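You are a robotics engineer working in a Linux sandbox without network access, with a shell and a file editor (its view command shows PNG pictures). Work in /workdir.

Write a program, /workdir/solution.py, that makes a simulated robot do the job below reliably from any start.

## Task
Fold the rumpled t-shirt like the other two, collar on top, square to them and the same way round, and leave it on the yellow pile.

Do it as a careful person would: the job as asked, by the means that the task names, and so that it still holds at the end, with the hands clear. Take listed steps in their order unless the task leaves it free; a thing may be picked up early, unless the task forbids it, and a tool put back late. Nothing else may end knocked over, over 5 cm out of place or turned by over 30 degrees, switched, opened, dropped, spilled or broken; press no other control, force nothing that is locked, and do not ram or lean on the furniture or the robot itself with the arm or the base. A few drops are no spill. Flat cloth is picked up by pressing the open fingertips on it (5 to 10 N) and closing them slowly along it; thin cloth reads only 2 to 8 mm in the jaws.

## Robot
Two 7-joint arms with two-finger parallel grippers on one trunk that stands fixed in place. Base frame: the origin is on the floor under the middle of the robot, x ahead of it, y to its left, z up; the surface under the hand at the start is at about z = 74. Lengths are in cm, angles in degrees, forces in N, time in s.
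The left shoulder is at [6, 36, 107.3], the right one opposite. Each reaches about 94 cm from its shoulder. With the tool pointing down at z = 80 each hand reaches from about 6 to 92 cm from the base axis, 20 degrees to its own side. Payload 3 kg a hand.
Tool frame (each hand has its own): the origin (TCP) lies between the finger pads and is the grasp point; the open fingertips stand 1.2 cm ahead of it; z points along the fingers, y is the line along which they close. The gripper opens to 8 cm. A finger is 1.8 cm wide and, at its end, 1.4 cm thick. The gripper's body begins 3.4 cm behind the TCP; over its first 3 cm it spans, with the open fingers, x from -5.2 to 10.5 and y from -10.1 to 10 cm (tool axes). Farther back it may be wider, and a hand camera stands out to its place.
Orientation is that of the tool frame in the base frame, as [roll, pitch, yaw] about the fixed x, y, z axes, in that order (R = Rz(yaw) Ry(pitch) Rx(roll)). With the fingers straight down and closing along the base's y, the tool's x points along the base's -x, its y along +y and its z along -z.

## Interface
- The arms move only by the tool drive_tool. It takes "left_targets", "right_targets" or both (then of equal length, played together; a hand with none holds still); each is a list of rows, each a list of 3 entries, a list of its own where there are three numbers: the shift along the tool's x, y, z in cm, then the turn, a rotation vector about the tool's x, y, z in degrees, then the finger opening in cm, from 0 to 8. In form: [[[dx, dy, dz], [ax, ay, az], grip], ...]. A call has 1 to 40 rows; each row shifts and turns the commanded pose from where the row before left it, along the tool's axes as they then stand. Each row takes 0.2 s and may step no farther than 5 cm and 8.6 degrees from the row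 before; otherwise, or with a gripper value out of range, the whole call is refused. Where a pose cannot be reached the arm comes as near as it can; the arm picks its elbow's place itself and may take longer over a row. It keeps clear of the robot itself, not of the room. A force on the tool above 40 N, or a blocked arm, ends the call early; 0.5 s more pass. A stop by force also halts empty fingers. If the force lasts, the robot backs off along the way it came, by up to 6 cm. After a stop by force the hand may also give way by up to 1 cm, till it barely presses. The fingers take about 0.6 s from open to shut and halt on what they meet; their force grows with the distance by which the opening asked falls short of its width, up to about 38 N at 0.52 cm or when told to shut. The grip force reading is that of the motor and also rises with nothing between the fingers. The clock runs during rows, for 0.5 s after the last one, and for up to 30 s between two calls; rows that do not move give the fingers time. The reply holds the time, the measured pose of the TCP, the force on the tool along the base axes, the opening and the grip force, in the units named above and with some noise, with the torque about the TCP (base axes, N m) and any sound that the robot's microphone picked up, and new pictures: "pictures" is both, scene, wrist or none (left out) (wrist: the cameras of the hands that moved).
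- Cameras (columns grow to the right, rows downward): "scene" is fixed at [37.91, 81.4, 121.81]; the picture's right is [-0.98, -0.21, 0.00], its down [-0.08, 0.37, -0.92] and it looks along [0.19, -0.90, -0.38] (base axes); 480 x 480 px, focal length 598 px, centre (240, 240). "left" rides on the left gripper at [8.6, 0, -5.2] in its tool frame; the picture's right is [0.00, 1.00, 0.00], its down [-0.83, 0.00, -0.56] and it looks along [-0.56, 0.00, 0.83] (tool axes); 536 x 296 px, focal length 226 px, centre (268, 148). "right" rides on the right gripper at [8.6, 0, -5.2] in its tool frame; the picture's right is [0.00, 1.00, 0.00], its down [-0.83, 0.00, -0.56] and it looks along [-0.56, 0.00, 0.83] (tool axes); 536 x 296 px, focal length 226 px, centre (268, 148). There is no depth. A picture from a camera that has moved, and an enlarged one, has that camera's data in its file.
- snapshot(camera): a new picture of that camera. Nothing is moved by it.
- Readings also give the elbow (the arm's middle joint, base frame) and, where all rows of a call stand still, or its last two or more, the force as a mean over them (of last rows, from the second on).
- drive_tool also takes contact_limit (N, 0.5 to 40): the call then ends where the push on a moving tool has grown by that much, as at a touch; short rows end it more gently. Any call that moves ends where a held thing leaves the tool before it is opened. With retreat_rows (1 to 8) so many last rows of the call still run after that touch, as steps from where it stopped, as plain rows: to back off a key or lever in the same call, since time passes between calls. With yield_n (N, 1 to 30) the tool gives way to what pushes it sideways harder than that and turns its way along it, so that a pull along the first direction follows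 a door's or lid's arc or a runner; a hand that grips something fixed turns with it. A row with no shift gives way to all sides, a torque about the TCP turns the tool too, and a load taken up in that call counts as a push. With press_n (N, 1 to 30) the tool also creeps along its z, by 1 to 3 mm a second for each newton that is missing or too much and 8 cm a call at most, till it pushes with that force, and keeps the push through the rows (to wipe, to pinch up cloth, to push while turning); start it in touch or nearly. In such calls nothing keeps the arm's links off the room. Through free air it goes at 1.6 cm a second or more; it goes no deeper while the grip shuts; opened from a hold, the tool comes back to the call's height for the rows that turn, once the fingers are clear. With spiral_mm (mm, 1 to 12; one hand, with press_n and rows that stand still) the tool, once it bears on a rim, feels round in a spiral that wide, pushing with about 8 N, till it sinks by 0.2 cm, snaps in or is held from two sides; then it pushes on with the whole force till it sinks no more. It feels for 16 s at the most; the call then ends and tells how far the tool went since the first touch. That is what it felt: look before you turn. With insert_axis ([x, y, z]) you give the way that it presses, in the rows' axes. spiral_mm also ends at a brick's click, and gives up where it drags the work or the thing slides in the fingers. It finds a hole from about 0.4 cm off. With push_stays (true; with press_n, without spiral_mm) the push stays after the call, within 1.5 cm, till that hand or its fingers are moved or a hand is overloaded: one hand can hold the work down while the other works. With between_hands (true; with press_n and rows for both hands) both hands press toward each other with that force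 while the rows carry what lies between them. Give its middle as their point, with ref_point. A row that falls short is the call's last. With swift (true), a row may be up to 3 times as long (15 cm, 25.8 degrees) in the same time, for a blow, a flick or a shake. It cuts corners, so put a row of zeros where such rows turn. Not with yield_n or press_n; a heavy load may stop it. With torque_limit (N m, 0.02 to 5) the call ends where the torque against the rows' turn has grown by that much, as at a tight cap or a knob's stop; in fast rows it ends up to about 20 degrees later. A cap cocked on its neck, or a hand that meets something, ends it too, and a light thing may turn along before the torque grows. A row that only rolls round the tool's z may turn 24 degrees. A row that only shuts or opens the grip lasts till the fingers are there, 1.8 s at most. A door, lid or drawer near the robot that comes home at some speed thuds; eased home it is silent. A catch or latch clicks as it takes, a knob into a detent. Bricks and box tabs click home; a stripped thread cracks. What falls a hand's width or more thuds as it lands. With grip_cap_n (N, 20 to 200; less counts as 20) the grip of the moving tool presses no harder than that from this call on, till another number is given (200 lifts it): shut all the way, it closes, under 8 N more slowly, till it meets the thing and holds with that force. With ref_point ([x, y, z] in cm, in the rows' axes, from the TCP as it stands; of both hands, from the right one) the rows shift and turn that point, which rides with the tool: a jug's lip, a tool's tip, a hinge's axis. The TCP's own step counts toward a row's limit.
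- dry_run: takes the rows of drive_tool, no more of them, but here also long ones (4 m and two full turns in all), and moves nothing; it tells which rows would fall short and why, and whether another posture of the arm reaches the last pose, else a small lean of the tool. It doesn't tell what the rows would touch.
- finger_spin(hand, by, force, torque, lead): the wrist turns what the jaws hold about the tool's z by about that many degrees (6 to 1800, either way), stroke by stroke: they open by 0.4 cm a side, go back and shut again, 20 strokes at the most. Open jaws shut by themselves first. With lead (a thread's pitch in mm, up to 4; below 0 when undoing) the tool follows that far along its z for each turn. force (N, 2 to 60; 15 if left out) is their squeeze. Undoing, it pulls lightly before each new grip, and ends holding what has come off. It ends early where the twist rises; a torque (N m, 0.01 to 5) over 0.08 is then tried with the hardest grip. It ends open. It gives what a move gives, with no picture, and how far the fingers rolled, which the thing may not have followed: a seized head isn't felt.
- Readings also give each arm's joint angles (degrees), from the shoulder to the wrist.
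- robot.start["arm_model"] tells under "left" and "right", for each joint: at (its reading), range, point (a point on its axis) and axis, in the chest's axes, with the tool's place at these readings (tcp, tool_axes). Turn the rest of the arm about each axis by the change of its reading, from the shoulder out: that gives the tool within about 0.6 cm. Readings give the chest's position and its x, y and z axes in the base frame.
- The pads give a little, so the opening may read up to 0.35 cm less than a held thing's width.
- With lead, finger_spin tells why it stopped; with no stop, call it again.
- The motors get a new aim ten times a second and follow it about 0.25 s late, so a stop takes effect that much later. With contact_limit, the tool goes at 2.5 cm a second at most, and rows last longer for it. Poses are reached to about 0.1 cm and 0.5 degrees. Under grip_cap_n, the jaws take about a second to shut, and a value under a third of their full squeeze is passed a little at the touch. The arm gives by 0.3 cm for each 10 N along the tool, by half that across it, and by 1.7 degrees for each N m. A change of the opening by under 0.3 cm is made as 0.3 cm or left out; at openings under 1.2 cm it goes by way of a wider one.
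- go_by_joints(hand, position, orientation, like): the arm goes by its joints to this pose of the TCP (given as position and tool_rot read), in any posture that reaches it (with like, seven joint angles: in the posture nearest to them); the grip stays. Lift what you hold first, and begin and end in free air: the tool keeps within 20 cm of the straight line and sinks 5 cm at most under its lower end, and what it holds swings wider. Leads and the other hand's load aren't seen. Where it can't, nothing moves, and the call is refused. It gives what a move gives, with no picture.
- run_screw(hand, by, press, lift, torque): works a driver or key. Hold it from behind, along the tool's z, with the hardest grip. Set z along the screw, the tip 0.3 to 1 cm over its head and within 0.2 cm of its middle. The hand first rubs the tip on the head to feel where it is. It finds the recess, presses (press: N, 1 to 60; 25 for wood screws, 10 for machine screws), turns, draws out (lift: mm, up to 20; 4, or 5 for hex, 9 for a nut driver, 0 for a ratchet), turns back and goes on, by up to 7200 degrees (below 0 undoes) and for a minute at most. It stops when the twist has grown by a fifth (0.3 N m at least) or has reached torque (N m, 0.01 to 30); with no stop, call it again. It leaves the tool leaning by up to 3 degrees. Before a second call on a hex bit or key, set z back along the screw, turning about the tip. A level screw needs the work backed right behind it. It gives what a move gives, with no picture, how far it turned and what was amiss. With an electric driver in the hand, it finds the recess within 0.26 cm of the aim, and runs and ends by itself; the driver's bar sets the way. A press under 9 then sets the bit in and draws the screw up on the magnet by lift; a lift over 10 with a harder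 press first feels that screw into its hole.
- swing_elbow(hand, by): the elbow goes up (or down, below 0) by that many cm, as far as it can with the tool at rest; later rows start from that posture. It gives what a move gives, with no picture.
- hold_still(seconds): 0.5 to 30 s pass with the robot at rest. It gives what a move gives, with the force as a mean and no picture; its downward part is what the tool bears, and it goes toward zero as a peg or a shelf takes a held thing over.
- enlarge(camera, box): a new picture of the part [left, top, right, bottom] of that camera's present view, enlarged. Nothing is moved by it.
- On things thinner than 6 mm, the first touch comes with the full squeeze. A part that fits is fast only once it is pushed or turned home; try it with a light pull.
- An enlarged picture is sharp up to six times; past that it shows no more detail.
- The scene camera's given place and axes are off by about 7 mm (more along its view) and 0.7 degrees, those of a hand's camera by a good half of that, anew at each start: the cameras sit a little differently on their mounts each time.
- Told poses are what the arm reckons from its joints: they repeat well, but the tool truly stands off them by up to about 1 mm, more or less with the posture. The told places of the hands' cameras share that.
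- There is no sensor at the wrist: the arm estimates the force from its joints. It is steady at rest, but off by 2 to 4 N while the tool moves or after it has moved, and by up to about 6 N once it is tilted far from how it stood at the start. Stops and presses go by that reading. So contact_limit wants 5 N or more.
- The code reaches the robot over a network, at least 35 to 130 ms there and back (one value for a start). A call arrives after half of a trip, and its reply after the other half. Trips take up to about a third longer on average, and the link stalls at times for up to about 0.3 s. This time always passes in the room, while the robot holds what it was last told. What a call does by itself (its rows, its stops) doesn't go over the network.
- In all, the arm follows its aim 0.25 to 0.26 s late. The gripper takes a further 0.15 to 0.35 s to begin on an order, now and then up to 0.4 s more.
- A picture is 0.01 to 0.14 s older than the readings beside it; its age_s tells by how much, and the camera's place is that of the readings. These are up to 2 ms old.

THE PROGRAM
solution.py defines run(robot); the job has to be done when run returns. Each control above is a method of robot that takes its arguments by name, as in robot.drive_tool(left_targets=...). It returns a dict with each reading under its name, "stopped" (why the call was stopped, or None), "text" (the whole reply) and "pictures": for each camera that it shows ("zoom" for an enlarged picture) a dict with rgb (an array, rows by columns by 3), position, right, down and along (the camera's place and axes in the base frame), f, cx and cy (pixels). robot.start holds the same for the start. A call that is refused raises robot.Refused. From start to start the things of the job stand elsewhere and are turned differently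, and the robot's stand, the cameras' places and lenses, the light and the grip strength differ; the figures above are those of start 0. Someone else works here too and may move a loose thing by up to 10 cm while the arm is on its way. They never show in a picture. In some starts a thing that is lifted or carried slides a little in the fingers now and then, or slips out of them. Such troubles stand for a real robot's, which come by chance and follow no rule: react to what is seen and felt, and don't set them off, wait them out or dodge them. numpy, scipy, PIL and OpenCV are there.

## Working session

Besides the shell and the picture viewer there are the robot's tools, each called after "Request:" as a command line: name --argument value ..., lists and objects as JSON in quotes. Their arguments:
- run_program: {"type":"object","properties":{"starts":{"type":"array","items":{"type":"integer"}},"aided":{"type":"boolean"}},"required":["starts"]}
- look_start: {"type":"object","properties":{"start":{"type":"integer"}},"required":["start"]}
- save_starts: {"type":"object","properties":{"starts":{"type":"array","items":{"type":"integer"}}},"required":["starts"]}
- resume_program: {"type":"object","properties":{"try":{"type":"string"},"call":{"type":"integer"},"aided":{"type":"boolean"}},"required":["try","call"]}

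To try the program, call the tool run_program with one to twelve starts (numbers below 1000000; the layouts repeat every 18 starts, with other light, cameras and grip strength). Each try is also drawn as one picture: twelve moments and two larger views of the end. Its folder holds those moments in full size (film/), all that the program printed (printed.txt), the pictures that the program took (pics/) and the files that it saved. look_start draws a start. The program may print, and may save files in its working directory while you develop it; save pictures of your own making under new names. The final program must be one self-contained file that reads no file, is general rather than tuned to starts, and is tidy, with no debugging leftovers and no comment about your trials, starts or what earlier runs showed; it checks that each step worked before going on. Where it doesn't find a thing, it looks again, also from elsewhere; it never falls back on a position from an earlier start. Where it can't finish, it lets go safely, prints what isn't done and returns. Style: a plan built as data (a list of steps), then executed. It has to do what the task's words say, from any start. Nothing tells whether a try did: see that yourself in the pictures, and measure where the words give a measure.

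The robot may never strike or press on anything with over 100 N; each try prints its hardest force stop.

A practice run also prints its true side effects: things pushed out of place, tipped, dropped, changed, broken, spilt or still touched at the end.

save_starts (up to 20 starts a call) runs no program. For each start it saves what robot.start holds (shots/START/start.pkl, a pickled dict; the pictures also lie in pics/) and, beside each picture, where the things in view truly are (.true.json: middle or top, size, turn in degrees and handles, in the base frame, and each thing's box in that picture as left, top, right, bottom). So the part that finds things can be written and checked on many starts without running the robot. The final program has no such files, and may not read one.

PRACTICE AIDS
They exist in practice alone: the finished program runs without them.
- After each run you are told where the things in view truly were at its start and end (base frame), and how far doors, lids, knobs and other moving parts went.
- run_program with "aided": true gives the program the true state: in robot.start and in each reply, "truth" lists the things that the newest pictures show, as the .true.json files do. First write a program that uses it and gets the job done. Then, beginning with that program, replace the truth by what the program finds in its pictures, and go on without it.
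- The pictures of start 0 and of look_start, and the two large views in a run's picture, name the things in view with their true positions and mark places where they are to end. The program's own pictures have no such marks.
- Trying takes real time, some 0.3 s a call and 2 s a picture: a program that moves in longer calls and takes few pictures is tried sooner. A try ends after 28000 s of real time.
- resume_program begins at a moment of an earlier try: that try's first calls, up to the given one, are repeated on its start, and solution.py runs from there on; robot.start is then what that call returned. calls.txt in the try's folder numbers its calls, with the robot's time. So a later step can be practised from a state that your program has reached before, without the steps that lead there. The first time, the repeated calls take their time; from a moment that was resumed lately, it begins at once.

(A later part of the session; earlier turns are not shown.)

```bash
cd /workdir && ls && wc -l src/* && cat src/a_motion.py
```

```text
__pycache__
dev
old
pics
runs
shots
solution.py
src
start0
view
  241 src/a_motion.py
  190 src/b_vision.py
  173 src/b_wshape.py
   83 src/b_xholds.py
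  666 src/c_job.py
 1353 total
"""Fold a rumpled t-shirt and lay it on the pile of folded ones.  Lengths in cm, angles in degrees."""
import itertools

import cv2
import numpy as np
from scipy import ndimage, optimize
from scipy.spatial.transform import Rotation

HANDS = ("left", "right")
SIDE = {"left": 1, "right": -1}
OTHER = {"left": "right", "right": "left"}
TABLE = 74.0        # height of the table top
FINGERTIP = 1.22    # from the grasp point to the ends of the fingers
OPEN = 8.0
HELD = 0.08         # jaws that read more than this have cloth between them
ARM_LENGTH = 71.0   # shoulder to wrist, with the elbow still a little bent
ARM_FOLDED = 26.0   # the same with the elbow nearly shut


class Setback(Exception):
    """A step did not work out and is to be tried again."""


class Undone(Setback):
    """The shirt does not lie as a step needs it, so earlier steps are to be repeated."""


# ---------------------------------------------------------------- geometry

def vec(*values):
    return np.hstack(values).astype(float)


def norm(v):
    return float(np.linalg.norm(v))


def unit(v):
    return np.asarray(v, float) / max(norm(v), 1e-9)


def heading(angle):
    return vec(np.cos(np.radians(angle)), np.sin(np.radians(angle)))


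def bearing(v):
    return float(np.degrees(np.arctan2(v[1], v[0])))


def across(v):
    return vec(-v[1], v[0])


def wrap(angle):
    return (angle + 180) % 360 - 180


class Frame:
    """Plane coordinates: along a direction, and to the left of it."""

    def __init__(self, origin, angle):
        self.origin, self.angle = vec(origin), angle
        self.axes = np.array([heading(angle), heading(angle + 90)])

    def world(self, points):
        return self.origin + np.asarray(points, float) @ self.axes

    def local(self, points):
        return (np.asarray(points, float) - self.origin) @ self.axes.T


def about_z(angle):
    return Rotation.from_euler("z", angle, degrees=True)


def tool(yaw=0.0, tilt=0.0, roll=0.0):
    """Fingers down, camera looking toward yaw; tilt swings the fingers that way, roll to the left of it."""
    return Rotation.from_euler("ZYX", [yaw, -tilt, roll], degrees=True) * Rotation.from_euler("y", 180, degrees=True)


def shoulder(hand):
    return vec(6, 36 * SIDE[hand], 107.3)


def stretch(hand, position, rotation):
    """Distance from the shoulder to the wrist at a pose of the tool."""
    axis = rotation.apply([0, 0, 1])
    arm = position - 20.7 * axis - shoulder(hand)
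    along = arm @ axis
    return float(np.hypot(along, norm(arm - along * axis) - 8.8))


def yaw_of(hand, position, rotation):
    """The yaw of a pose, counted the way round that the wrist can turn."""
    middle = easy_yaw(hand, position)
    return middle + wrap(bearing(rotation.apply([0, 1, 0])) - 90 - middle)


def easy_yaw(hand, position):
    """The yaw at which the wrist is in the middle of its range."""
    return bearing(position[:2] - shoulder(hand)[:2]) - 45 * SIDE[hand]


def reaching(hand, position, rotation):
    """The rotation, leant away from the shoulder or toward it as far as it takes to reach the position."""
    axis = vec(-across(unit(position[:2] - shoulder(hand)[:2])), 0)
    for lean in np.arange(0, 62, 2) * np.sign(stretch(hand, position, rotation) - ARM_FOLDED):
        leant = Rotation.from_rotvec(axis * lean, degrees=True) * rotation
        if ARM_FOLDED <= stretch(hand, position, leant) <= ARM_LENGTH:
            break
    return leant


def fingers_at(point, height, rotation):
    """The pose that has the ends of the fingers at that height over a point of the table."""
    return vec(point, TABLE + height) - rotation.apply([0, 0, FINGERTIP]), rotation


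def carrying(hand, point, yaw, height, lean=(0, 0)):
    """A pose for moving held cloth; the fingers lean so many degrees along x and y, and more if the reach needs it."""
    rotation = Rotation.from_rotvec(-vec(across(lean), 0), degrees=True) * tool(yaw)
    return fingers_at(point, height, reaching(hand, vec(point, TABLE + max(height, 6) + FINGERTIP), rotation))


def pinching(hand, point, yaw, least=0):
    """The rotation for a pinch, which keeps the ends of both fingers level, and by how much it falls short."""
    away = heading(yaw) @ (point - shoulder(hand)[:2]) > 0
    for tilt in range(least, 25, 3) if away else range(least, -34, -3):
        rotation = tool(yaw, tilt)
        short = stretch(hand, *fingers_at(point, 0, rotation)) - ARM_LENGTH
        if short < 0:
            break
    return rotation, short if abs(wrap(yaw - easy_yaw(hand, point))) < 155 else 99.0


# ---------------------------------------------------------------- arms

class Arms:
    """Moves the hands through way points (position, rotation, opening); None keeps a value."""

    def __init__(self, robot):
        self.robot = robot
        self.state = dict(robot.start)
        self.opening = {h: 0.0 if self.width(h) < 1.5 else min(OPEN, round(self.width(h), 1)) for h in HANDS}

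    def position(self, hand):
        return vec(self.state[hand + "_position"])

    def rotation(self, hand):
        return Rotation.from_euler("xyz", self.state[hand + "_tool_rot"], degrees=True)

    def width(self, hand):
        return self.state[hand + "_grip_width"]

    def holds(self, hand):
        return HELD < self.width(hand) < 3.0

    def call(self, control, **arguments):
        try:
            reply = getattr(self.robot, control)(**arguments)
        except self.robot.Refused as refusal:
            raise Setback(f"{control} was refused: {refusal}")
        self.state.update(reply)
        return reply

    def move(self, speed=24.0, spin=42.0, options=None, **paths):
        """Plays paths of equally many way points together; returns why the move stopped, if it did."""
        paths = {h: p if isinstance(p, list) else [p] for h, p in paths.items()}
        now = {h: (self.position(h), self.rotation(h), self.opening[h]) for h in paths}
        rows = {h: [] for h in paths}
        for points in zip(*paths.values()):
            goal = {}
            for h, point in zip(paths, points):
                point = tuple(point) + (None,) * (3 - len(point))
                goal[h] = tuple(old if new is None else new for old, new in zip(now[h], point))
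            swing = {h: yaw_of(h, *goal[h][:2]) - yaw_of(h, *now[h][:2]) for h in paths}
            rest = {h: (now[h][1].inv() * about_z(-swing[h]) * goal[h][1]).as_rotvec(degrees=True) for h in paths}
            seconds = max(max(norm(goal[h][0] - now[h][0]) / speed, (abs(swing[h]) + norm(rest[h])) / spin) for h in paths)
            count = max(1, int(np.ceil(seconds / 0.2 - 1e-6)))
            for h in paths:
                frames = [about_z(swing[h] * t) * now[h][1] * Rotation.from_rotvec(rest[h] * t, degrees=True)
                          for t in np.linspace(0, 1, count + 1)]
                for frame, following in zip(frames, frames[1:]):
                    shift = frame.inv().apply(goal[h][0] - now[h][0]) / count
                    turn = (frame.inv() * following).as_rotvec(degrees=True)
                    rows[h].append([shift.tolist(), turn.tolist(), float(goal[h][2])])
            now = goal
        options = dict(options or {})
        if speed > 24.9 or spin > 42.9:
            options["swift"] = True
        for h in paths:
            self.opening[h] = now[h][2]
        for first in range(0, len(next(iter(rows.values()))), 40):
            reply = self.call("drive_tool", **{h + "_targets": rows[h][first:first + 40] for h in rows}, **options)
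            if reply["stopped"]:
                return reply["stopped"]
        if "press_n" not in options and any(norm(self.position(h) - now[h][0]) > 2.0 for h in paths):
            return "out of reach"
        return None

    def go(self, **arguments):
        """A move that has to arrive."""
        stopped = self.move(**arguments)
        if stopped:
            raise Setback("a move did not arrive: " + stopped)

    def travel(self, **paths):
        """A quick move through free air; arms that get in each other's way take turns."""
        stopped = self.move(speed=50.0, spin=100.0, **paths)
        waiting = list(paths) * 2 if stopped and "force" not in stopped else []
        while waiting and stopped:
            hand = waiting.pop(0)
            goal = paths[hand][-1] if isinstance(paths[hand], list) else paths[hand]
            if not self.move(speed=24.0, spin=42.0, **{hand: goal}):
                paths.pop(hand)
                waiting = [h for h in waiting if h != hand]
                stopped = stopped if paths else None
        if stopped:
            raise Setback("a move did not arrive: " + stopped)

    def swivel(self, hand):
        """How far the elbow has wandered sideways; an arm that stretches from there may run into a joint's end."""
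        _, lift, twist = np.radians(self.state[hand + "_joint angles"][:3])
        return abs(32 * np.sin(lift) * np.sin(twist))

    def raise_elbows(self):
        for hand in HANDS:
            if self.swivel(hand) > 5:
                self.call("swing_elbow", hand=hand, by=15)

    def unwind(self):
        """Brings empty hands' arms back to an easy posture."""
        for hand in HANDS:
            if self.swivel(hand) > 3 or abs(self.state[hand + "_joint angles"][2]) > 30:
                like = [SIDE[hand] * bearing((self.position(hand) - shoulder(hand)) * (1, -1, 1)), 0, 0, 110, 0, 80, 20]
                self.call("go_by_joints", hand=hand, position=list(self.state[hand + "_position"]),
                          orientation=list(self.state[hand + "_tool_rot"]), like=like)

    def look(self, hand):
        return View(self.call("snapshot", camera=hand)["pictures"][hand])
```

```bash
cd /workdir && cat src/c_job.py
```

```text
# ---------------------------------------------------------------- the job

PILE_TOP = 4.2    # height of the pile
SPLAY = 9         # hands that work close together lean apart by this angle
WIDE_SPLAY = 15   # the same where the arms come close as well
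DIAGONAL = 48.4   # a shirt that hangs longer than this is held by a hem corner and a cuff
CORNER = 2.0      # the shirt is held this far from its sides
BULGE = 0.65      # a fold stands out this far beyond its line
HIGH_REACH = 92.0  # from a shoulder to the leaning fingers, at the height of the shoulder
LOW_REACH = 86.0   # the same just over the pile


class Job:
    def __init__(self, robot):
        self.arms = Arms(robot)
        self.pile = self.pile_size = self.pile_home = None
        self.was_over_pile = False

    # ---- looking

    def table_view(self, view, height, cell=0.2, around=None, radius=16):
        """A picture as a map of the table: grid, colours, cloth, and the cells of the table top that are in view."""
        low, high = vec(self.near - 3, self.right + 1), vec(self.near + 68, self.left + 3)
        if around is not None:
            low, high = np.maximum(low, around - radius), np.minimum(high, around + radius)
        grid = Grid(low, high, cell)
        rgb, seen = view.rectify(grid.xy, TABLE + height)
        seen &= (grid.xy[..., 0] > self.near + 0.5) & (grid.xy[..., 1] < self.left - 0.5)
        return grid, rgb, cloth_mask(rgb, seen), seen

    def shirt_in(self, view, height=0.5, **where):
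        """The cloth in a picture that is not the pile."""
        grid, rgb, cloth, seen = self.table_view(view, height, **where)
        pile = self.pile.world(corners(self.pile_size + 2.5))
        shade = [view.origin[:2] + (pile - view.origin[:2]) * (view.origin[2] - TABLE - height) / (view.origin[2] - TABLE - z)
                 for z in (0, PILE_TOP)]
        seen &= ~grid.fill(cv2.convexHull(np.float32(np.vstack(shade)))[:, 0])
        blobs = grid.blobs(cloth & seen)
        if not blobs:
            raise Undone("the shirt is not in view")
        return Sight(view, grid, rgb, blobs[0], seen)

    def pile_distance(self, points):
        return (np.abs(self.pile.local(points)) - self.pile_size / 2).max(-1)

    def survey(self):
        """Finds the edges of the table, the pile and the shirt, from further places if one of them does not show."""
        self.return_pile()
        for x, y in ((42, 25), (38, 42), (47, 14)):
            self.withdraw({h: (vec(x, y * SIDE[h], TABLE + 50), tool(0, -18), OPEN) for h in HANDS})
            views = [self.arms.look(h) for h in HANDS]
            if not self.pile:
                self.near, self.right, self.left = table_edges(views)
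            (grid, _, left, seen_left), (_, _, right, seen_right) = (self.table_view(view, 3.0, 0.3) for view in views)
            cloth = np.where(seen_left & ((grid.xy[..., 1] > 0) | ~seen_right), left, right)
            bare = self.tell_pile([grid.xy[blob] for blob in grid.blobs(cloth, 200)], grid.cell)
            loose = grid.blobs(cloth & (self.pile_distance(grid.xy) > 3), 80) if self.pile else []
            if loose:
                break
        if not self.pile or not (loose or self.was_over_pile):
            raise Setback("the shirt and the pile were not both seen")
        self.middle = grid.xy[loose[0]].mean(0) if loose else self.pile.origin
        edge = self.pile.world(corners(self.pile_size))[:, 1]
        self.away = 1 if min(self.left, 45) - edge.max() > edge.min() - max(self.right, -45) else -1
        self.free = (edge.max(), self.left) if self.away > 0 else (self.right, edge.min())
        if loose and bare:
            self.find_pile()
        self.bench = min((Frame((x, y), 180) for x in np.arange(self.near + 33, self.near + 48) for y in np.arange(*self.free)),
                         key=self.awkwardness)
        log("survey", self.near, self.right, self.left, self.pile.origin, self.pile.angle, self.pile_size, self.middle, "bench", self.bench.origin)  #D

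    def tell_pile(self, pieces, cell):
        """Takes a square piece of cloth for the pile, near its former place if it had one; returns whether there is one."""
        for points in pieces:
            frame, size = rectangle(points)
            known = self.pile and norm(frame.origin - self.pile.origin) < 15 and np.abs(size - self.pile_size).max() < 2.5
            if len(points) * cell ** 2 > 0.87 * np.prod(size) and (known or not self.pile):
                self.pile, self.pile_size = frame, size
                return True
        return False

    def look_at_pile(self, height, beside=0):
        """A close picture of the pile, and the places that it covers at that height."""
        view = self.look_down("right" if self.pile.origin[1] < 0 else "left", self.pile.origin + vec(0, beside), 32)
        grid, _, cloth, _ = self.table_view(view, height, 0.15, self.pile.origin, 28)
        log("PILE #%d" % _N[0])  #D
        pieces = [grid.xy[blob] for blob in grid.blobs(cloth, 150)]
        if not pieces:
            raise Undone("the pile is not where it was")
        return view, min(pieces, key=lambda points: norm(points.mean(0) - self.pile.origin))

    def find_pile(self):
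        """Measures the bare pile; the x of its frame points to the collar."""
        for beside in (0, 0, 6, -6):
            view, points = self.look_at_pile(3.0, beside)
            frame, size = rectangle(points)
            moved, self.pile = norm(frame.origin - self.pile.origin), frame
            for end in (frame, Frame(frame.origin, wrap(frame.angle + 180))):
                collar = find_collar(view, end, 3.2)
                if collar is not None and moved < 4 and np.abs(size - self.pile_size).max() < 2.5:
                    self.pile, self.pile_size, self.collar = end, size, collar
                    log("pile", end.origin, end.angle, size, collar)  #D
                    return
        raise Undone("the collar of the pile was not seen")

    def awkwardness(self, frame):
        """How badly a place of the flat shirt suits the table, the pile and the reach of the arms."""
        rim = frame.world(densely(PATTERN, 4))
        faults = [0.6 * (self.near + 2 - rim[:, 0].min()), rim[:, 1].max() + 2 - self.left, self.right + 2 - rim[:, 1].min(),
                  4 - self.pile_distance(rim).min()]
        faults += [norm(frame.world((u, v * SIDE[h])) - shoulder(h)[:2]) - reach for h in HANDS for u, v, reach in ((2.5, -7, 80.0), (31, 23, 81))]
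        return np.sum(np.maximum(faults, 0) ** 2) + 0.1 * norm(frame.origin - vec(74, 0))

    def spot(self, margin):
        """The y nearest to the robot's middle that has this much free table on both sides."""
        low, high = self.free[0] + margin, self.free[1] - margin
        return float(np.clip(0, low, high)) if low < high else (low + high) / 2

    def aside(self, hand):
        """A way point out of the other hand's way."""
        return vec(61, self.spot(20) + 40 * SIDE[hand], TABLE + 21), tool(), OPEN

    def withdraw(self, goals):
        """Draws the empty hands apart, back and up, and then to {hand: way point}."""
        arms, paths = self.arms, {}
        for hand, goal in goals.items():
            x, y, z = arms.position(hand)
            clear = vec(min(x - 3, 58), y + 10 * SIDE[hand], max(z, TABLE + 22))
            paths[hand] = [(clear, reaching(hand, clear, arms.rotation(hand)), OPEN), goal] if z < TABLE + 30 else [(None,), goal]
        arms.travel(**paths)
        arms.unwind()

    def look_down(self, hand, point, height):
        """Takes a picture from over a point of the table."""
        place = vec(min(point[0] - 8, self.near + 18, 52), point[1], TABLE + height)
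        self.withdraw({hand: (place, reaching(hand, place, tool(0, -16)), OPEN), OTHER[hand]: self.aside(OTHER[hand])})
        return self.arms.look(hand)

    def overview(self, thickness=0.5, height=47):
        """Looks at the shirt with the hand on whose side it lies."""
        sight = self.shirt_in(self.look_down("left" if self.middle[1] > -5 else "right", self.middle, height), thickness)
        self.middle = sight.points.mean(0)
        log("SHOW #%d" % _N[0], self.arms.state["clock"]); save(self, "job%03d" % _N[0])  #D
        return sight

    # ---- holding

    @staticmethod
    def over(grips, opening, heights):
        """Way points for the open fingers at some heights over {hand: (point, yaw)}."""
        paths = {}
        close = len(grips) == 2 and norm(grips["left"][0] - grips["right"][0]) < 20
        for hand, (point, yaw) in grips.items():
            rotation, short = pinching(hand, point, yaw, SPLAY * close)
            if short > 0.8:
                raise Undone("the shirt lies out of reach")
            paths[hand] = [(*fingers_at(point, height, rotation), opening) for height in heights]
        return paths

    def pinch(self, grips, height=1.5):
        """Pinches the cloth at {hand: (point, yaw)}."""
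        self.arms.travel(**self.over(grips, JAWS, height + vec(13, 5, 0)))
        self.close_on_cloth({h: vec(0, 0) for h in grips}, JAWS, height)
        self.tighten(*grips)

    def aim(self, hand, point, way, yaw):
        """A grip on an edge, twisted as far as the reach needs it."""
        twist = min((0, 10, -10, 20, -20, 30, -30), key=lambda twist: max(0, pinching(hand, point + way, yaw + twist)[1]))
        return point, heading(bearing(way) + twist), yaw + twist

    def pinch_edges(self, grips, bite, opening=4.0, height=1.5, corner=False, dip=False):
        """Pinches up that much cloth at {hand: (point of an edge, way into the cloth, yaw)}; returns where it is held."""
        arms = self.arms
        inset = bite - opening / 2
        arms.travel(**self.over({h: (point + inset * way, yaw) for h, (point, way, yaw) in grips.items()}, opening, height + vec(14, 6, 1)))
        edges = {}
        for hand, (point, way, yaw) in grips.items():
            view = arms.look(hand)
            log("PEEK #%d" % _N[0], hand)  #D
            if corner:
                inward = heading(yaw)
                point = edge_near(view, point + 3 * way - CORNER * inward, inward) - 3 * way + CORNER * inward
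            edges[hand] = edge_near(view, point, way)
        log("edge shift", [edges[h] - grips[h][0] for h in grips])  #D
        arms.go(**self.over({h: (edges[h] + inset * way, yaw) for h, (_, way, yaw) in grips.items()}, opening, [height]))
        self.close_on_cloth({h: grips[h][1] for h in grips}, opening, height, dip)
        return {h: edges[h] + bite * grips[h][1] for h in grips}

    def close_on_cloth(self, ways, opening, height, dip=False):
        """Presses the open fingers on the cloth and shuts them slowly.  The finger that a hand's way points to stays put;
        the other one dips to the table if it is to catch a thick edge."""
        arms = self.arms
        for hand in ways:
            below = arms.position(hand) - vec(0, 0, height + 1.0)
            if not arms.move(speed=2.5, options={"contact_limit": 5}, **{hand: (below,)}):
                raise Setback("the fingers met nothing")
        note(self, "touch")  #D
        widths = np.r_[opening, np.linspace(opening, 1.2, 5)[1:], 0, 0, 0]
        paths = {}
        for hand, way in ways.items():
            position, rotation = arms.position(hand), arms.rotation(hand)
            ends = position + rotation.apply([[0.9, 0, FINGERTIP], [-0.9, 0, FINGERTIP]])
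            clear = ends[:, 2].min() - TABLE - 0.14
            spare = (ARM_LENGTH + 0.8 - stretch(hand, position, rotation)) / 21
            slope = max(0, min((clear - 0.25) / (opening + 1.4), 0.15, spare)) * dip
            rotation = Rotation.from_rotvec(-vec(across(way), 0) * slope) * rotation
            press = position + vec(-way * slope * FINGERTIP, -min(0.2, clear) - slope * opening / 2)
            follow = press + np.outer(opening - np.r_[opening, widths[:-1]], vec(way, slope)) / 2
            sway = rotation.apply([0.06, 0, 0])
            paths[hand] = [(follow[i] + sway * (-1) ** i, rotation, width) for i, width in enumerate(widths)]
            paths[hand].append((follow[-1] + vec(0, 0, 1.5),))
        arms.go(spin=25.0, **paths)
        self.check_hold(*ways)

    def tighten(self, *hands):
        """Shuts again the fingers that came to rest with little force."""
        for least in (10, 5):
            loose = [h for h in hands if self.arms.state[h + "_finger_force"] < least]
            if loose:
                self.arms.go(**{h: [(None, None, self.arms.width(h) + 0.01), (None, None, 0.0)] for h in loose})
                self.check_hold(*hands)

    def check_hold(self, *hands):
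        note(self, "hold")  #D
        for hand in hands:
            if not self.arms.holds(hand):
                raise Setback(f"the {hand} hand does not hold the shirt")

    def let_go(self, *hands, opening=4.0, sweep=(0, 0)):
        """Opens the fingers, wipes the pleat that they held over to one side and lifts them."""
        arms = self.arms
        arms.go(**{h: (None, None, opening) for h in hands})
        if sys._getframe(1).f_code.co_name == "fold_in_half": peek(self, "half2", *hands)  #D
        places = {h: [arms.position(h) + vec(sweep, rise) for rise in (0, 4.5, 9)] for h in hands}
        arms.move(**{h: [(place, reaching(h, place, arms.rotation(h))) for place in places[h]] for h in hands})

    def put_down(self):
        """Leaves whatever the hands hold on the table and lifts them off it."""
        arms = self.arms
        holders = {h: arms.position(h) for h in HANDS if arms.holds(h)}
        if holders and max(position[2] for position in holders.values()) > TABLE + 12:
            for hand in set(HANDS) - set(holders):
                arms.move(**{hand: [(arms.position(hand) + vec(0, 5 * SIDE[hand], 5), None, 5.0), self.aside(hand)]})
            self.middle = vec(self.near + 22, self.spot(25))
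            shift = self.middle - np.mean(list(holders.values()), 0)[:2]
            arms.move(**{h: [(vec(position[:2] + shift, z),) for z in (np.clip(position[2], TABLE + 15, TABLE + 32), TABLE + 10)]
                         for h, position in holders.items()})
        for hand in HANDS:
            arms.move(**{hand: (arms.position(hand) + vec(0, 0, 0.5),)})
        arms.move(**{h: (None, None, 5.0) for h in HANDS})
        for hand in HANDS:
            if arms.position(hand)[2] < TABLE + 15:
                arms.move(**{hand: (arms.position(hand) + vec(-2, 0, 10),)})

    # ---- spreading the shirt

    def spread(self):
        """Hangs the shirt from one lowest point after another, till it has two opposite ends, and draws it on to the table."""
        holder = self.pick_up()
        for turn in range(5):
            length = self.take_lowest_point(holder, 7.0 if turn else 0.3)
            if turn == 4 or (turn and length > DIAGONAL):
                break
            self.arms.go(**{holder: (None, None, OPEN)})
            self.arms.travel(**{holder: (self.arms.position(holder) + vec(0, 8 * SIDE[holder], 10),)})
< truncated lines 267-410 >
...sition(h)[2] - TABLE) for h in HANDS}
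        ends = []
        for holds in (starts, goals):
            line = holds["left"][0] - holds["right"][0]
            ends.append(vec(holds["right"][0] + line / 2, wrap(bearing(line) - 90), norm(line)))
        paths = {h: [] for h in HANDS}
        for share, rise in ((0.08, 0.3), (0.3, 0.6), (0.55, 0.8), (0.8, 0.95), (1, 1)):
            x, y, turn, gap = ends[0] + (ends[1] - ends[0]) * share
            for h in HANDS:
                point = vec(x, y) + heading(turn + 90) * gap / 2 * SIDE[h]
                yaw = starts[h][1] + (goals[h][1] - starts[h][1]) * share
                paths[h].append(carrying(h, point, yaw, starts[h][2] + (goals[h][2] - starts[h][2]) * rise, heading(yaw) * splay))
        arms.go(speed=speed, spin=70.0, **paths)
        arms.raise_elbows()
        self.check_hold(*HANDS)

    # ---- folding

    def fold_over(self, held, line, height, raised=None):
        """Carries what the fingers hold at {hand: point} in an arc over a line, along the x of the line's frame."""
        arms, paths = self.arms, {h: [] for h in held}
        for hand, point in held.items():
            behind, beside = line.local(point)
            yaw = yaw_of(hand, arms.position(hand), arms.rotation(hand))
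            for angle in np.linspace(105 if hand == raised else 30, 180, 7):
                cos, sin = heading(angle)
                lean = line.axes[0] * (-32 - 14 * cos) * (hand == raised) + heading(yaw) * WIDE_SPLAY * (raised is None)
                if raised is None: lean += line.axes[0] * PAR["lean"] * min(0, cos)  #D
                paths[hand].append(carrying(hand, line.world((behind * cos - angle / 180, beside)), yaw, height - 0.85 * behind * sin, lean))
        arms.go(speed=16.0, **paths)
        self.check_hold(*held)

    def fold_side(self, side, line, height):
        """Folds one side over a line.  The hand from across takes the sleeve and raises it out of the other arm's way,
        then that takes the hem corner."""
        arms, sight = self.arms, self.sight
        points = self.shirt.local(sight.points[sight.grid.sample(sight.clearance, sight.points) > 0.3]) * (1, side)
        hem = np.percentile(points[(points[:, 1] > 10) & (points[:, 0] < 8), 0], 1) + 1.8
        sleeve = points[(points[:, 0] > 24) & (self.shirt.world(points * (1, side))[:, 0] > self.near + 2.5)]
        cuff = sleeve[np.argmax(sleeve[:, 1]), 0] - 0.3
        hem, cuff = (self.shirt.world((u, side * points[np.abs(points[:, 0] - u) < 0.3, 1].max())) for u in (hem, cuff))
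        near, far = HANDS[::side]
        ahead, way = wrap(self.shirt.angle - 180), line.axes[0]
        log("fold side", side, hem, cuff)  #D
        wait = vec(57, cuff[1] + 35 * SIDE[far], TABLE + 18), tool(-100 * SIDE[far]), 4.0
        arms.travel(**{far: wait})
        grip = self.aim(near, cuff, way, ahead)
        held = self.pinch_edges({near: grip}, 2.5)
        behind, beside = line.local(held[near])
        arms.go(speed=16.0, **{near: [carrying(near, line.world((behind * share, beside)), ahead, -behind * rise, -way * lean)
                                      for share, rise, lean in ((0.8, 0.35, 10), (0.05, 0.65, 32))]})
        self.pinch_edges({far: self.aim(far, hem, way, ahead - 180 * SIDE[far])}, 2.5)
        self.fold_over({**held, far: hem + 2.5 * way - 0.8 * self.shirt.axes[0]}, line, 1.5, raised=near)
        self.let_go(far, sweep=3 * way)
        arms.travel(**{far: wait})
        arms.move(**{near: carrying(near, line.world((-behind - 1, beside)), ahead, height)})
        peek(self, "sleeve", near)  #D
        self.let_go(near, sweep=3 * way)

    def fold_first_side(self):
        self.first = 1 if self.shirt.local(self.pile.origin)[1] > 0 else -1
        self.half_width = self.pile_size[1] / 2 + 0.1
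        line = Frame(self.shirt.world((0, self.first * (self.half_width - BULGE))), self.shirt.angle - 90 * self.first)
        self.fold_side(self.first, line, 1.9)

    def check_first_side(self):
        """Checks that the first fold is straight, and draws the line for the second one parallel to it."""
        self.sight = self.overview()
        u, v = (self.shirt.local(self.sight.points) * (1, self.first)).T
        along = np.arange(3, 34, 3)
        excess = np.array([v[np.abs(u - a) < 1].max(initial=0) for a in along]) - self.half_width
        slope, start = np.polyfit(along, excess, 1)
        log("first fold", excess, "other side", v[(u > 3) & (u < 20)].min(initial=0))  #D
        if np.abs(excess).max() > 2.2 or np.abs(excess - start - slope * along).max() > 1.2 or v[u < 20].min() > -12:
            raise Undone("the first side is not folded straight")
        offset = BULGE - self.half_width + (start + slope * along[-1]) / 2
        self.line = Frame(self.shirt.world((along[-1], self.first * offset)), self.shirt.angle + self.first * (90 + bearing((1, slope))))

    def fold_second_side(self):
        self.fold_side(-self.first, self.line, 2.5)

    def measure(self, thickness, shortest, longest, slack):
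        """Checks the size of the folded shirt and that its sides are straight; its frame gets the middle of the far end."""
        sight = self.overview(thickness, 40)
        frame, size = rectangle(sight.points)
        if abs(frame.axes[0][0]) < 0.7:
            frame, size = Frame(frame.origin, wrap(2 * (frame.angle + 90)) / 2), size[::-1]
        points = frame.local(sight.points)
        rows = [points[np.abs(points[:, 0] - u) < 0.5, 1] for u in np.arange(size[0] / 2 - 2, 4 - size[0] / 2, -1.5)]
        sides = np.array([(row.min(), row.max()) for row in rows])
        right, left = np.median(sides, 0)
        end = np.percentile(points[np.abs(points[:, 1]) < 8, 0], 99.7)
        self.folded, self.width = Frame(frame.world((end, (left + right) / 2)), frame.angle), left - right
        log("measure", frame.angle, size, "width", left - right, "sides", (sides - (right, left)).min(0), (sides - (right, left)).max(0))  #D
        if abs(self.width - self.pile_size[1]) > 2 or np.abs(sides - (right, left)).max() > slack:
            raise Undone("the sides are not folded straight")
        if not min(shortest, self.folded.origin[0] - self.near - 3) < size[0] < longest:
            raise Undone("the folded shirt has not the right length")

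    def check_strip(self):
        self.measure(0.6, NECK[0] - 2.5, NECK[0] + 5, 2.5)

    def corner_grips(self, end, width):
        """Grips on the two corners of the far end of the folded shirt."""
        return {h: self.aim(h, end.world((0, SIDE[h] * (width / 2 - 0.3 - CORNER))), -end.axes[0], end.angle - 90 * SIDE[h]) for h in HANDS}

    def fold_in_half(self):
        """Folds the hem over to the collar."""
        held = self.pinch_edges(self.corner_grips(self.folded, self.width), 3.0, 4.4, 2.0, corner=True, dip=True)
        line = Frame(self.folded.world((self.pile_size[0] - NECK[0], 0)), self.folded.angle + 180)
        self.middle = line.world((8, 0))
        peek(self, "half0", *HANDS)  #D
        self.fold_over(held, line, 2.8)
        peek(self, "half1", *HANDS)  #D
        self.let_go(*HANDS, sweep=3.5 * line.axes[0])

    def check_packet(self):
        self.measure(1.5, self.pile_size[0] - 2, self.pile_size[0] + 3, 1.6)

    # ---- stacking

    def hanging_place(self, shift=0):
        """Where both hands can hang the shirt over the collar of the pile, were that shifted to its left; or None."""

        def reached(along, beside, reach):
            return all(norm(self.pile.world((along, shift + beside + SIDE[h] * self.width * 0.42)) - shoulder(h)[:2]) < reach for h in HANDS)

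        best = vec(self.pile_size[0] / 2 - 0.5, 0)
        places = [best + step for step in itertools.product(np.arange(-2, 0.1, 0.5), np.arange(-4, 4.1, 0.5))]
        places = [place for place in places if reached(*place, HIGH_REACH) and reached(2 - best[0], 0, LOW_REACH)]
        return min(places, key=lambda place: norm(place - best), default=None)

    def slide_pile(self, goal, tilt):
        """Pushes the pile toward a point with the open fingers low on one of its sides."""
        arms, pile = self.arms, self.pile
        hand, way = "right" if pile.origin[1] < 0 else "left", pile.axes[1] * np.sign(pile.local(goal)[1])

        def pose(middle, back, height):
            return *fingers_at(middle - way * (self.pile_size[1] / 2 + 0.8 + back), height, tool(bearing(-way), -tilt)), OPEN

        self.withdraw({hand: pose(pile.origin, 4, 18), OTHER[hand]: self.aside(OTHER[hand])})
        arms.go(**{hand: pose(pile.origin, 4, 0.7)})
        arms.move(options={"contact_limit": 15}, **{hand: [pose(pile.origin, 0, 0.7), pose(goal, 0, 0.7)]})
        pile.origin = goal + (arms.position(hand) - pose(goal, 0, 0.7)[0])[:2]
        arms.go(**{hand: [pose(pile.origin, 4, 1.2), pose(pile.origin, 5, 14)]})

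    def fetch_pile(self):
        """Slides the pile toward the middle if it lies beyond the reach of one hand."""
        for _ in range(3):
            self.find_pile()
            shifts = [shift for shift in self.away * np.arange(32) if self.hanging_place(shift) is not None]
            if 0 in shifts:
                return
            if shifts:
                self.pile_home = self.pile.origin if self.pile_home is None else self.pile_home
                self.slide_pile(self.pile.world((0, shifts[0] + self.away)), 0)
        raise Setback("the hands cannot lay the shirt the way that the pile lies")

    def return_pile(self):
        """Slides a pile that was fetched back to where it lay; the hand leans so as to clear the shirt on top."""
        if self.pile_home is not None:
            self.slide_pile(self.pile_home, 30)
            self.pile.origin = rectangle(self.look_at_pile(PILE_TOP + 1)[1])[0].origin
            if norm(self.pile.origin - self.pile_home) > 3.5:
                raise Setback("the pile is not back in its place")
            self.pile_home = None

    def lay_on_pile(self):
        """Lifts the shirt by its fold, which turns it over, and draws it on to the pile from the collar end."""
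        held = self.pinch_edges(self.corner_grips(self.folded, self.width), 3.3, 4.6, 3.0, corner=True, dip=True)
        self.carry_to_pile(held)
        self.check_hold(*HANDS)
        self.let_go(*HANDS, opening=4.6, sweep=-2.5 * self.pile.axes[0])

    def carry_to_pile(self, held):
        arms, pile, half = self.arms, self.pile, self.pile_size[0] / 2
        along, beside = self.hanging_place()
        gap, drop = norm(held["left"] - held["right"]), 2 * half - 1.0

        def hold(hand, frame, along, beside, height):
            """Off the middle line the shirt is held aslant, so that its collar stays on that line."""
            point = frame.world((along, beside + SIDE[hand] * gap / 2))
            return point, frame.angle - 90 * SIDE[hand], height - SIDE[hand] * beside * gap / 2 / drop

        def both(frame, splay, stations):
            return {h: [carrying(h, *hold(h, frame, *station), -SIDE[h] * splay * frame.axes[1]) for station in stations] for h in HANDS}

        start = Frame((held["left"] + held["right"]) / 2, self.folded.angle)
        arms.go(**both(start, WIDE_SPLAY, [(-2, 0, 10), (-4, 0, drop + 8)]))
        self.was_over_pile = True
        self.swing({h: hold(h, pile, along, beside, PILE_TOP + drop + 4) for h in HANDS}, 24.0, WIDE_SPLAY)
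        arms.call("snapshot", camera="scene"); log("PEEK #%d" % _N[0], "hang", along, beside)  #D
        stations = [(along, beside, PILE_TOP + drop + 0.5), (along - 2.5, beside * 0.9, PILE_TOP + drop - 2.5),
                    (6.5 - half, 0, PILE_TOP + 6), (2.6 - half, 0, PILE_TOP + 2.4)]
        for splay in WIDE_SPLAY + vec(0, 8, 16):
            stopped = arms.move(speed=15.0, **both(pile, splay, stations))
            if not stopped:
                return
            x, y, z = np.mean([arms.position(h) + arms.rotation(h).apply([0, 0, FINGERTIP]) for h in HANDS], 0)
            stations = [station for station in stations[:-1] if station[2] < z - TABLE] + stations[-1:]
            stations.insert(0, (*pile.local((x, y)), z - TABLE))
        raise Setback("the hands did not get over the pile: " + stopped)

    def inspect(self):
        """Looks from over both sides whether the shirt lies square on the pile, with its own collar showing."""
        collars, overhangs = [], []
        for side in (1, -1):
            view, points = self.look_at_pile(PILE_TOP + 2, 8 * side)
            collars.append(find_collar(view, self.pile, PILE_TOP + 2.5))
            beyond = self.pile.local(points) * (-1, side) - self.pile_size / 2
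            overhangs += [beyond[:, 1].max(), beyond[beyond[:, 1] > -self.pile_size[1] / 2, 0].max()]
        log("SHOW #%d" % _N[0], "end", "left, near, right, near", np.array(overhangs), collars, self.collar)  #D
        self.arms.call("snapshot", camera="scene"); log("PEEK #%d" % _N[0], "end")  #D
        if PAR.get("no_retry"): return  #D
        if any(collar is None for collar in collars) or collars[0][1] - collars[1][1] > 0.9:
            raise Undone("the collar of the shirt does not show on top")
        if max(overhangs) > 2.3 or np.abs(np.mean(collars, 0) - self.collar).max() > 2.3:
            raise Undone("the shirt does not lie square on the pile")


# (what is to be done, how, the step to go on from if it does not work out)
PLAN = [
    ("find the shirt and the pile", Job.survey, Job.survey),
    ("spread the shirt", Job.spread, Job.spread),
    ("lay it flat, face down", Job.lay_flat, Job.lay_flat),
    ("fold one side in", Job.fold_first_side, Job.lay_flat),
    ("check that fold", Job.check_first_side, Job.check_first_side),
    ("fold the other side in", Job.fold_second_side, Job.check_first_side),
    ("check the width", Job.check_strip, Job.check_strip),
    ("fold it in half", Job.fold_in_half, Job.check_strip),
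    ("check the size", Job.check_packet, Job.check_packet),
    ("have the pile within reach", Job.fetch_pile, Job.check_packet),
    ("lay the shirt on the pile", Job.lay_on_pile, Job.check_packet),
    ("check how it lies", Job.inspect, Job.inspect),
    ("have the pile in its place", Job.return_pile, Job.return_pile),
]
SETBACKS = 14


def carry_out(job, index=0):
    actions = [action for _, action, _ in PLAN]
    setbacks = 0
    while index < len(PLAN):
        name, action, again = PLAN[index]
        log("STEP", name, "#%d" % _N[0], job.arms.state["clock"])  #D
        if job.arms.state["clock"] > PAR["until"] + 130 * (index >= 3): return print("time")  #D
        try:
            action(job)
            index += 1
        except Setback as setback:
            log("SETBACK", "#%d" % _N[0], repr(setback))  #D
            job.put_down()
            setbacks += 1
            if setbacks > SETBACKS:
                print(f"Not done: {', '.join(step[0] for step in PLAN[index:])} ({setback}).")
                return
            index = 0 if isinstance(setback, Undone) else actions.index(again)
```

```bash
cd /workdir && sed -n 255,415p src/c_job.py
```

```text
    # ---- spreading the shirt

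    def spread(self):
        """Hangs the shirt from one lowest point after another, till it has two opposite ends, and draws it on to the table."""
        holder = self.pick_up()
        for turn in range(5):
            length = self.take_lowest_point(holder, 7.0 if turn else 0.3)
            if turn == 4 or (turn and length > DIAGONAL):
                break
            self.arms.go(**{holder: (None, None, OPEN)})
            self.arms.travel(**{holder: (self.arms.position(holder) + vec(0, 8 * SIDE[holder], 10),)})
            holder = OTHER[holder]
        self.lay_out(length - 1.5)

    def pick_up(self):
        """Pinches the shirt well inside its outline, or lifts it off the pile; returns the hand that did."""
        hand = "left" if self.middle[1] > -12 else "right"
        on_pile = self.pile_distance(self.middle) < 0
        if on_pile:
            point, height = self.middle, PILE_TOP + 6.0
        else:
            sight = self.shirt_in(self.look_down(hand, self.middle, 34), 2.0)
            log("SHOW #%d" % _N[0], "pick")  #D
            self.middle = sight.points.mean(0)
            inner = sight.grid.xy[sight.depths > min(3.5, sight.depths.max() - 0.3)]
            point, height = inner[np.argmin(np.linalg.norm(inner - shoulder(hand)[:2], axis=1))], 4.0
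        self.pinch({hand: (point, bearing(point - shoulder(hand)[:2]))}, height)
        if self.pile_distance(point) < 15:
            self.arms.go(**{hand: carrying(hand, point, bearing(point - shoulder(hand)[:2]), 30)})
        return hand

    def take_lowest_point(self, holder, margin):
        """Hangs the shirt from one hand, lays its lowest part out and pinches a corner of that; returns its length."""
        arms, picker, side = self.arms, OTHER[holder], SIDE[holder]
        spot = vec(max(self.near + 13, 46), self.spot(17))
        top = vec(max(self.near + 9, 46), spot[1] + 6 * side, TABLE + 53)
        facing = tool(-90 * side)
        watch = (vec(spot[0] - 4, spot[1] - 38 * side, TABLE + 24), tool(80 * side, 28), OPEN)
        rise = vec(arms.position(holder)[:2] * 0.6 + top[:2] * 0.4, max(TABLE + 24, arms.position(holder)[2]))
        arms.go(speed=40.0, spin=90.0, **{holder: [(rise,), (top, reaching(holder, top, facing))],
                                          picker: [(watch[0], None, OPEN), watch]})
        self.middle = spot
        arms.call("hold_still", seconds=0.5)
        self.check_hold(holder)
        length = hanging_length(arms.look(picker), arms.position(holder))
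        log("length", length)  #D
        touch = vec(spot, TABLE + length + 0.5)
        end = touch + vec(0, 29 * side, -min(24, length - 5))
        over = (vec(spot[0], spot[1] - 8 * side, TABLE + 20), tool(90 * side), OPEN)
        arms.go(spin=60.0, **{holder: [(touch, reaching(holder, touch, facing)), (end, facing)], picker: [(None,), over]})
        self.check_hold(holder)
        sight = self.shirt_in(arms.look(picker), around=spot + vec(0, 6 * side), radius=22)
        log("LOW #%d" % _N[0])  #D
        tip, inward = tip_of(sight, vec(0, -side), margin)
        self.pinch({picker: (tip + 2.7 * inward, 90 * side + np.clip(wrap(bearing(inward) - 90 * side), -35, 35))})
        return length

    def lay_out(self, span, drop=30):
        """Holds the shirt taut between the hands and draws it on to the table."""
        arms = self.arms
        middle = self.spot(span / 2 + 3)
        last = min(self.near + drop + 6, 78)

        def both(*stations):
            return {h: [carrying(h, vec(x, middle + SIDE[h] * gap / 2), -90 * SIDE[h], height) for x, height, gap in stations]
                    for h in HANDS}

        x = np.mean([arms.position(h)[0] for h in HANDS])
        arms.go(spin=60.0, **both((min(x, self.near + 22), drop - 5, span - 10), (max(last - drop - 4, 40), drop + 4, span)))
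        self.check_hold(*HANDS)
        arms.go(**both((max(last - drop - 4, 36), drop - 3, span), (last - 6, 4, span), (last, 1.5, span - 1)))
        self.middle = vec(last - 14, middle)
        self.check_hold(*HANDS)
        self.let_go(*HANDS)

    # ---- laying the shirt flat

    def lay_flat(self):
        """Lays the shirt out anew from the best holds that it offers, till it lies face down with the hem ahead."""
        by_hem_in_a_row = 0
        for _ in range(7):
            sight = self.overview()
            hem = find_hem(sight)
            face_up = hem and is_face_up(sight, hem)
            log("shape hem", hem and hem.frame.origin, hem and hem.frame.angle, "up", face_up)  #D
            if face_up is False and self.lies_ready(sight, hem):
                return
            if self.arms.state["clock"] > PAR["until"]: raise Undone("time")  #D
            holds, turn = choose_holds(sight, hem if by_hem_in_a_row < 2 else None, face_up)
            by_hem_in_a_row = by_hem_in_a_row + 1 if holds.up[0] < 0 else 0
            self.lay(holds, turn)
        raise Undone("the shirt does not lie flat")

    def lies_ready(self, sight, hem):
        """Whether the shirt lies flat and within reach; its frame runs from the middle of the hem to that of the collar."""
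        flat = fit_shape(sight, [vec(hem.frame.origin, hem.frame.angle)])
        if abs(wrap(flat.frame.angle - 180)) > 12 or norm(flat.frame.origin - self.bench.origin) > 6 or not is_flat(sight, flat):
            return False
        tips = collar_tips(sight.view, flat.frame)
        spread = 7.5 < tips[0, 1] - tips[1, 1] < 11.0
        overhangs = flat.frame.world(NAPE)[0] < self.near - 1
        self.sight, self.shirt = sight, Frame(flat.frame.origin, flat.frame.angle + spread * bearing(tips.mean(0)))
        ends = self.corner_grips(Frame(self.shirt.origin, self.shirt.angle - 180), self.pile_size[1])
        log("ready?", flat.frame.origin - self.bench.origin, wrap(self.shirt.angle - 180), "tips", tips[:, 1], "neck", [self.shirt.local(t["neck"][:2]) for t in self.arms.state.get("truth") or [] if "neck" in t], "short", [pinching(h, point + way, yaw)[1] for h, (point, way, yaw) in ends.items()])  #D
        return (spread or overhangs) and all(pinching(h, point + way, yaw)[1] < 0.2 for h, (point, way, yaw) in ends.items())

    def laying_frame(self, holds, turn):
        """Where to lay the shirt: origin at its trailing end, x the way it is drawn.  If it is to lie crosswise,
        one end comes in front of the robot, where either hand can take either corner."""
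        x = max(self.near + 18, 48)
        if turn and self.away > 0:
            return Frame((x, max(self.free[0] + 6, -8)), 90)
        if turn:
            return Frame((x, min(self.free[1] - 6, 8)), -90)
        if holds.up[0] < 0:
            return Frame(self.bench.world((PATTERN[:, 0].max(), 0)), 0)
        if holds.up[0] > 0:
            return Frame((max(self.near + 5, 39), self.bench.origin[1]), 0)
        ends = np.sort(PATTERN[:, 0] * holds.sideways[0])[[0, -1]]
        y = np.clip(-6 * holds.sideways[0], self.free[0] + 4 - ends[0], self.free[1] - 4 - ends[1])
        return Frame((x - PATTERN[:, 1].max(), y), 0)

    def lay(self, holds, turn):
        """Hangs the shirt from two holds and draws it on to the table, ahead or, after a quarter turn, sideways."""
        arms, up, frame = self.arms, holds.up, self.laying_frame(holds, turn)
        log("lay", up, holds.points, holds.places, holds.yaws, "turn", holds.turn, "to", frame.origin, frame.angle)  #D
        beside = {h: holds.points[h] @ holds.sideways + 1.5 * SIDE[h] for h in HANDS}
        if up[0] < 0:
            self.pinch_edges({h: (holds.places[h] - HEM_HOLD[0] * holds.ways[h], holds.ways[h], holds.yaws[h]) for h in HANDS}, 2.8, corner=True)
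            self.tighten(*HANDS)
            beside = {h: SIDE[h] * min(HEM_HOLD[1] + 0.8, (beside["left"] - beside["right"]) / 2 + 1.0) for h in HANDS}
        else:
            self.pinch({h: (holds.places[h], holds.yaws[h]) for h in HANDS})
        facing = turn * np.copysign(90, holds.turn)
        mirror = np.sign(heading(facing + 90) @ frame.axes[1])
        drops = {h: (HEM_HOLD if up[0] < 0 else holds.points[h]) @ up - (PATTERN @ up).min() - 1.6 for h in HANDS}
        tracks = [(drops[h] + along, mirror * beside[h]) for h in HANDS for along in range(-12, 5, 2)]
        while self.pile_distance(frame.world(tracks)).min() < 5:
            frame.origin[1] += 0.5 * self.away

        def place(hand, along):
            return frame.world((along, mirror * beside[hand])), facing - 90 * SIDE[hand]

        first = -5 if turn else max(-8, 26 - frame.origin[0])
        self.swing({h: (*place(h, first), drops[h] + 4) for h in HANDS})
        arms.go(**{h: [carrying(h, *place(h, along), height)
                       for along, height in ((first + 2, drops[h] - 1), (drops[h] - 7, 5), (drops[h], 1.5))] for h in HANDS})
        self.middle = frame.world((np.ptp(PATTERN @ up) / 2, mirror * np.mean(list(beside.values()))))
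        self.check_hold(*HANDS)
        self.let_go(*HANDS, sweep=frame.axes[0] * 2.5)

    def swing(self, goals, speed=32.0, splay=0):
        """Lifts the hands to {hand: (point, yaw, height)}, turning them round each other."""
        arms = self.arms
        starts = {h: (arms.position(h)[:2], yaw_of(h, arms.position(h), arms.rotation(h)), arms.position(h)[2] - TABLE) for h in HANDS}
        ends = []
        for holds in (starts, goals):
            line = holds["left"][0] - holds["right"][0]
            ends.append(vec(holds["right"][0] + line / 2, wrap(bearing(line) - 90), norm(line)))
        paths = {h: [] for h in HANDS}
```

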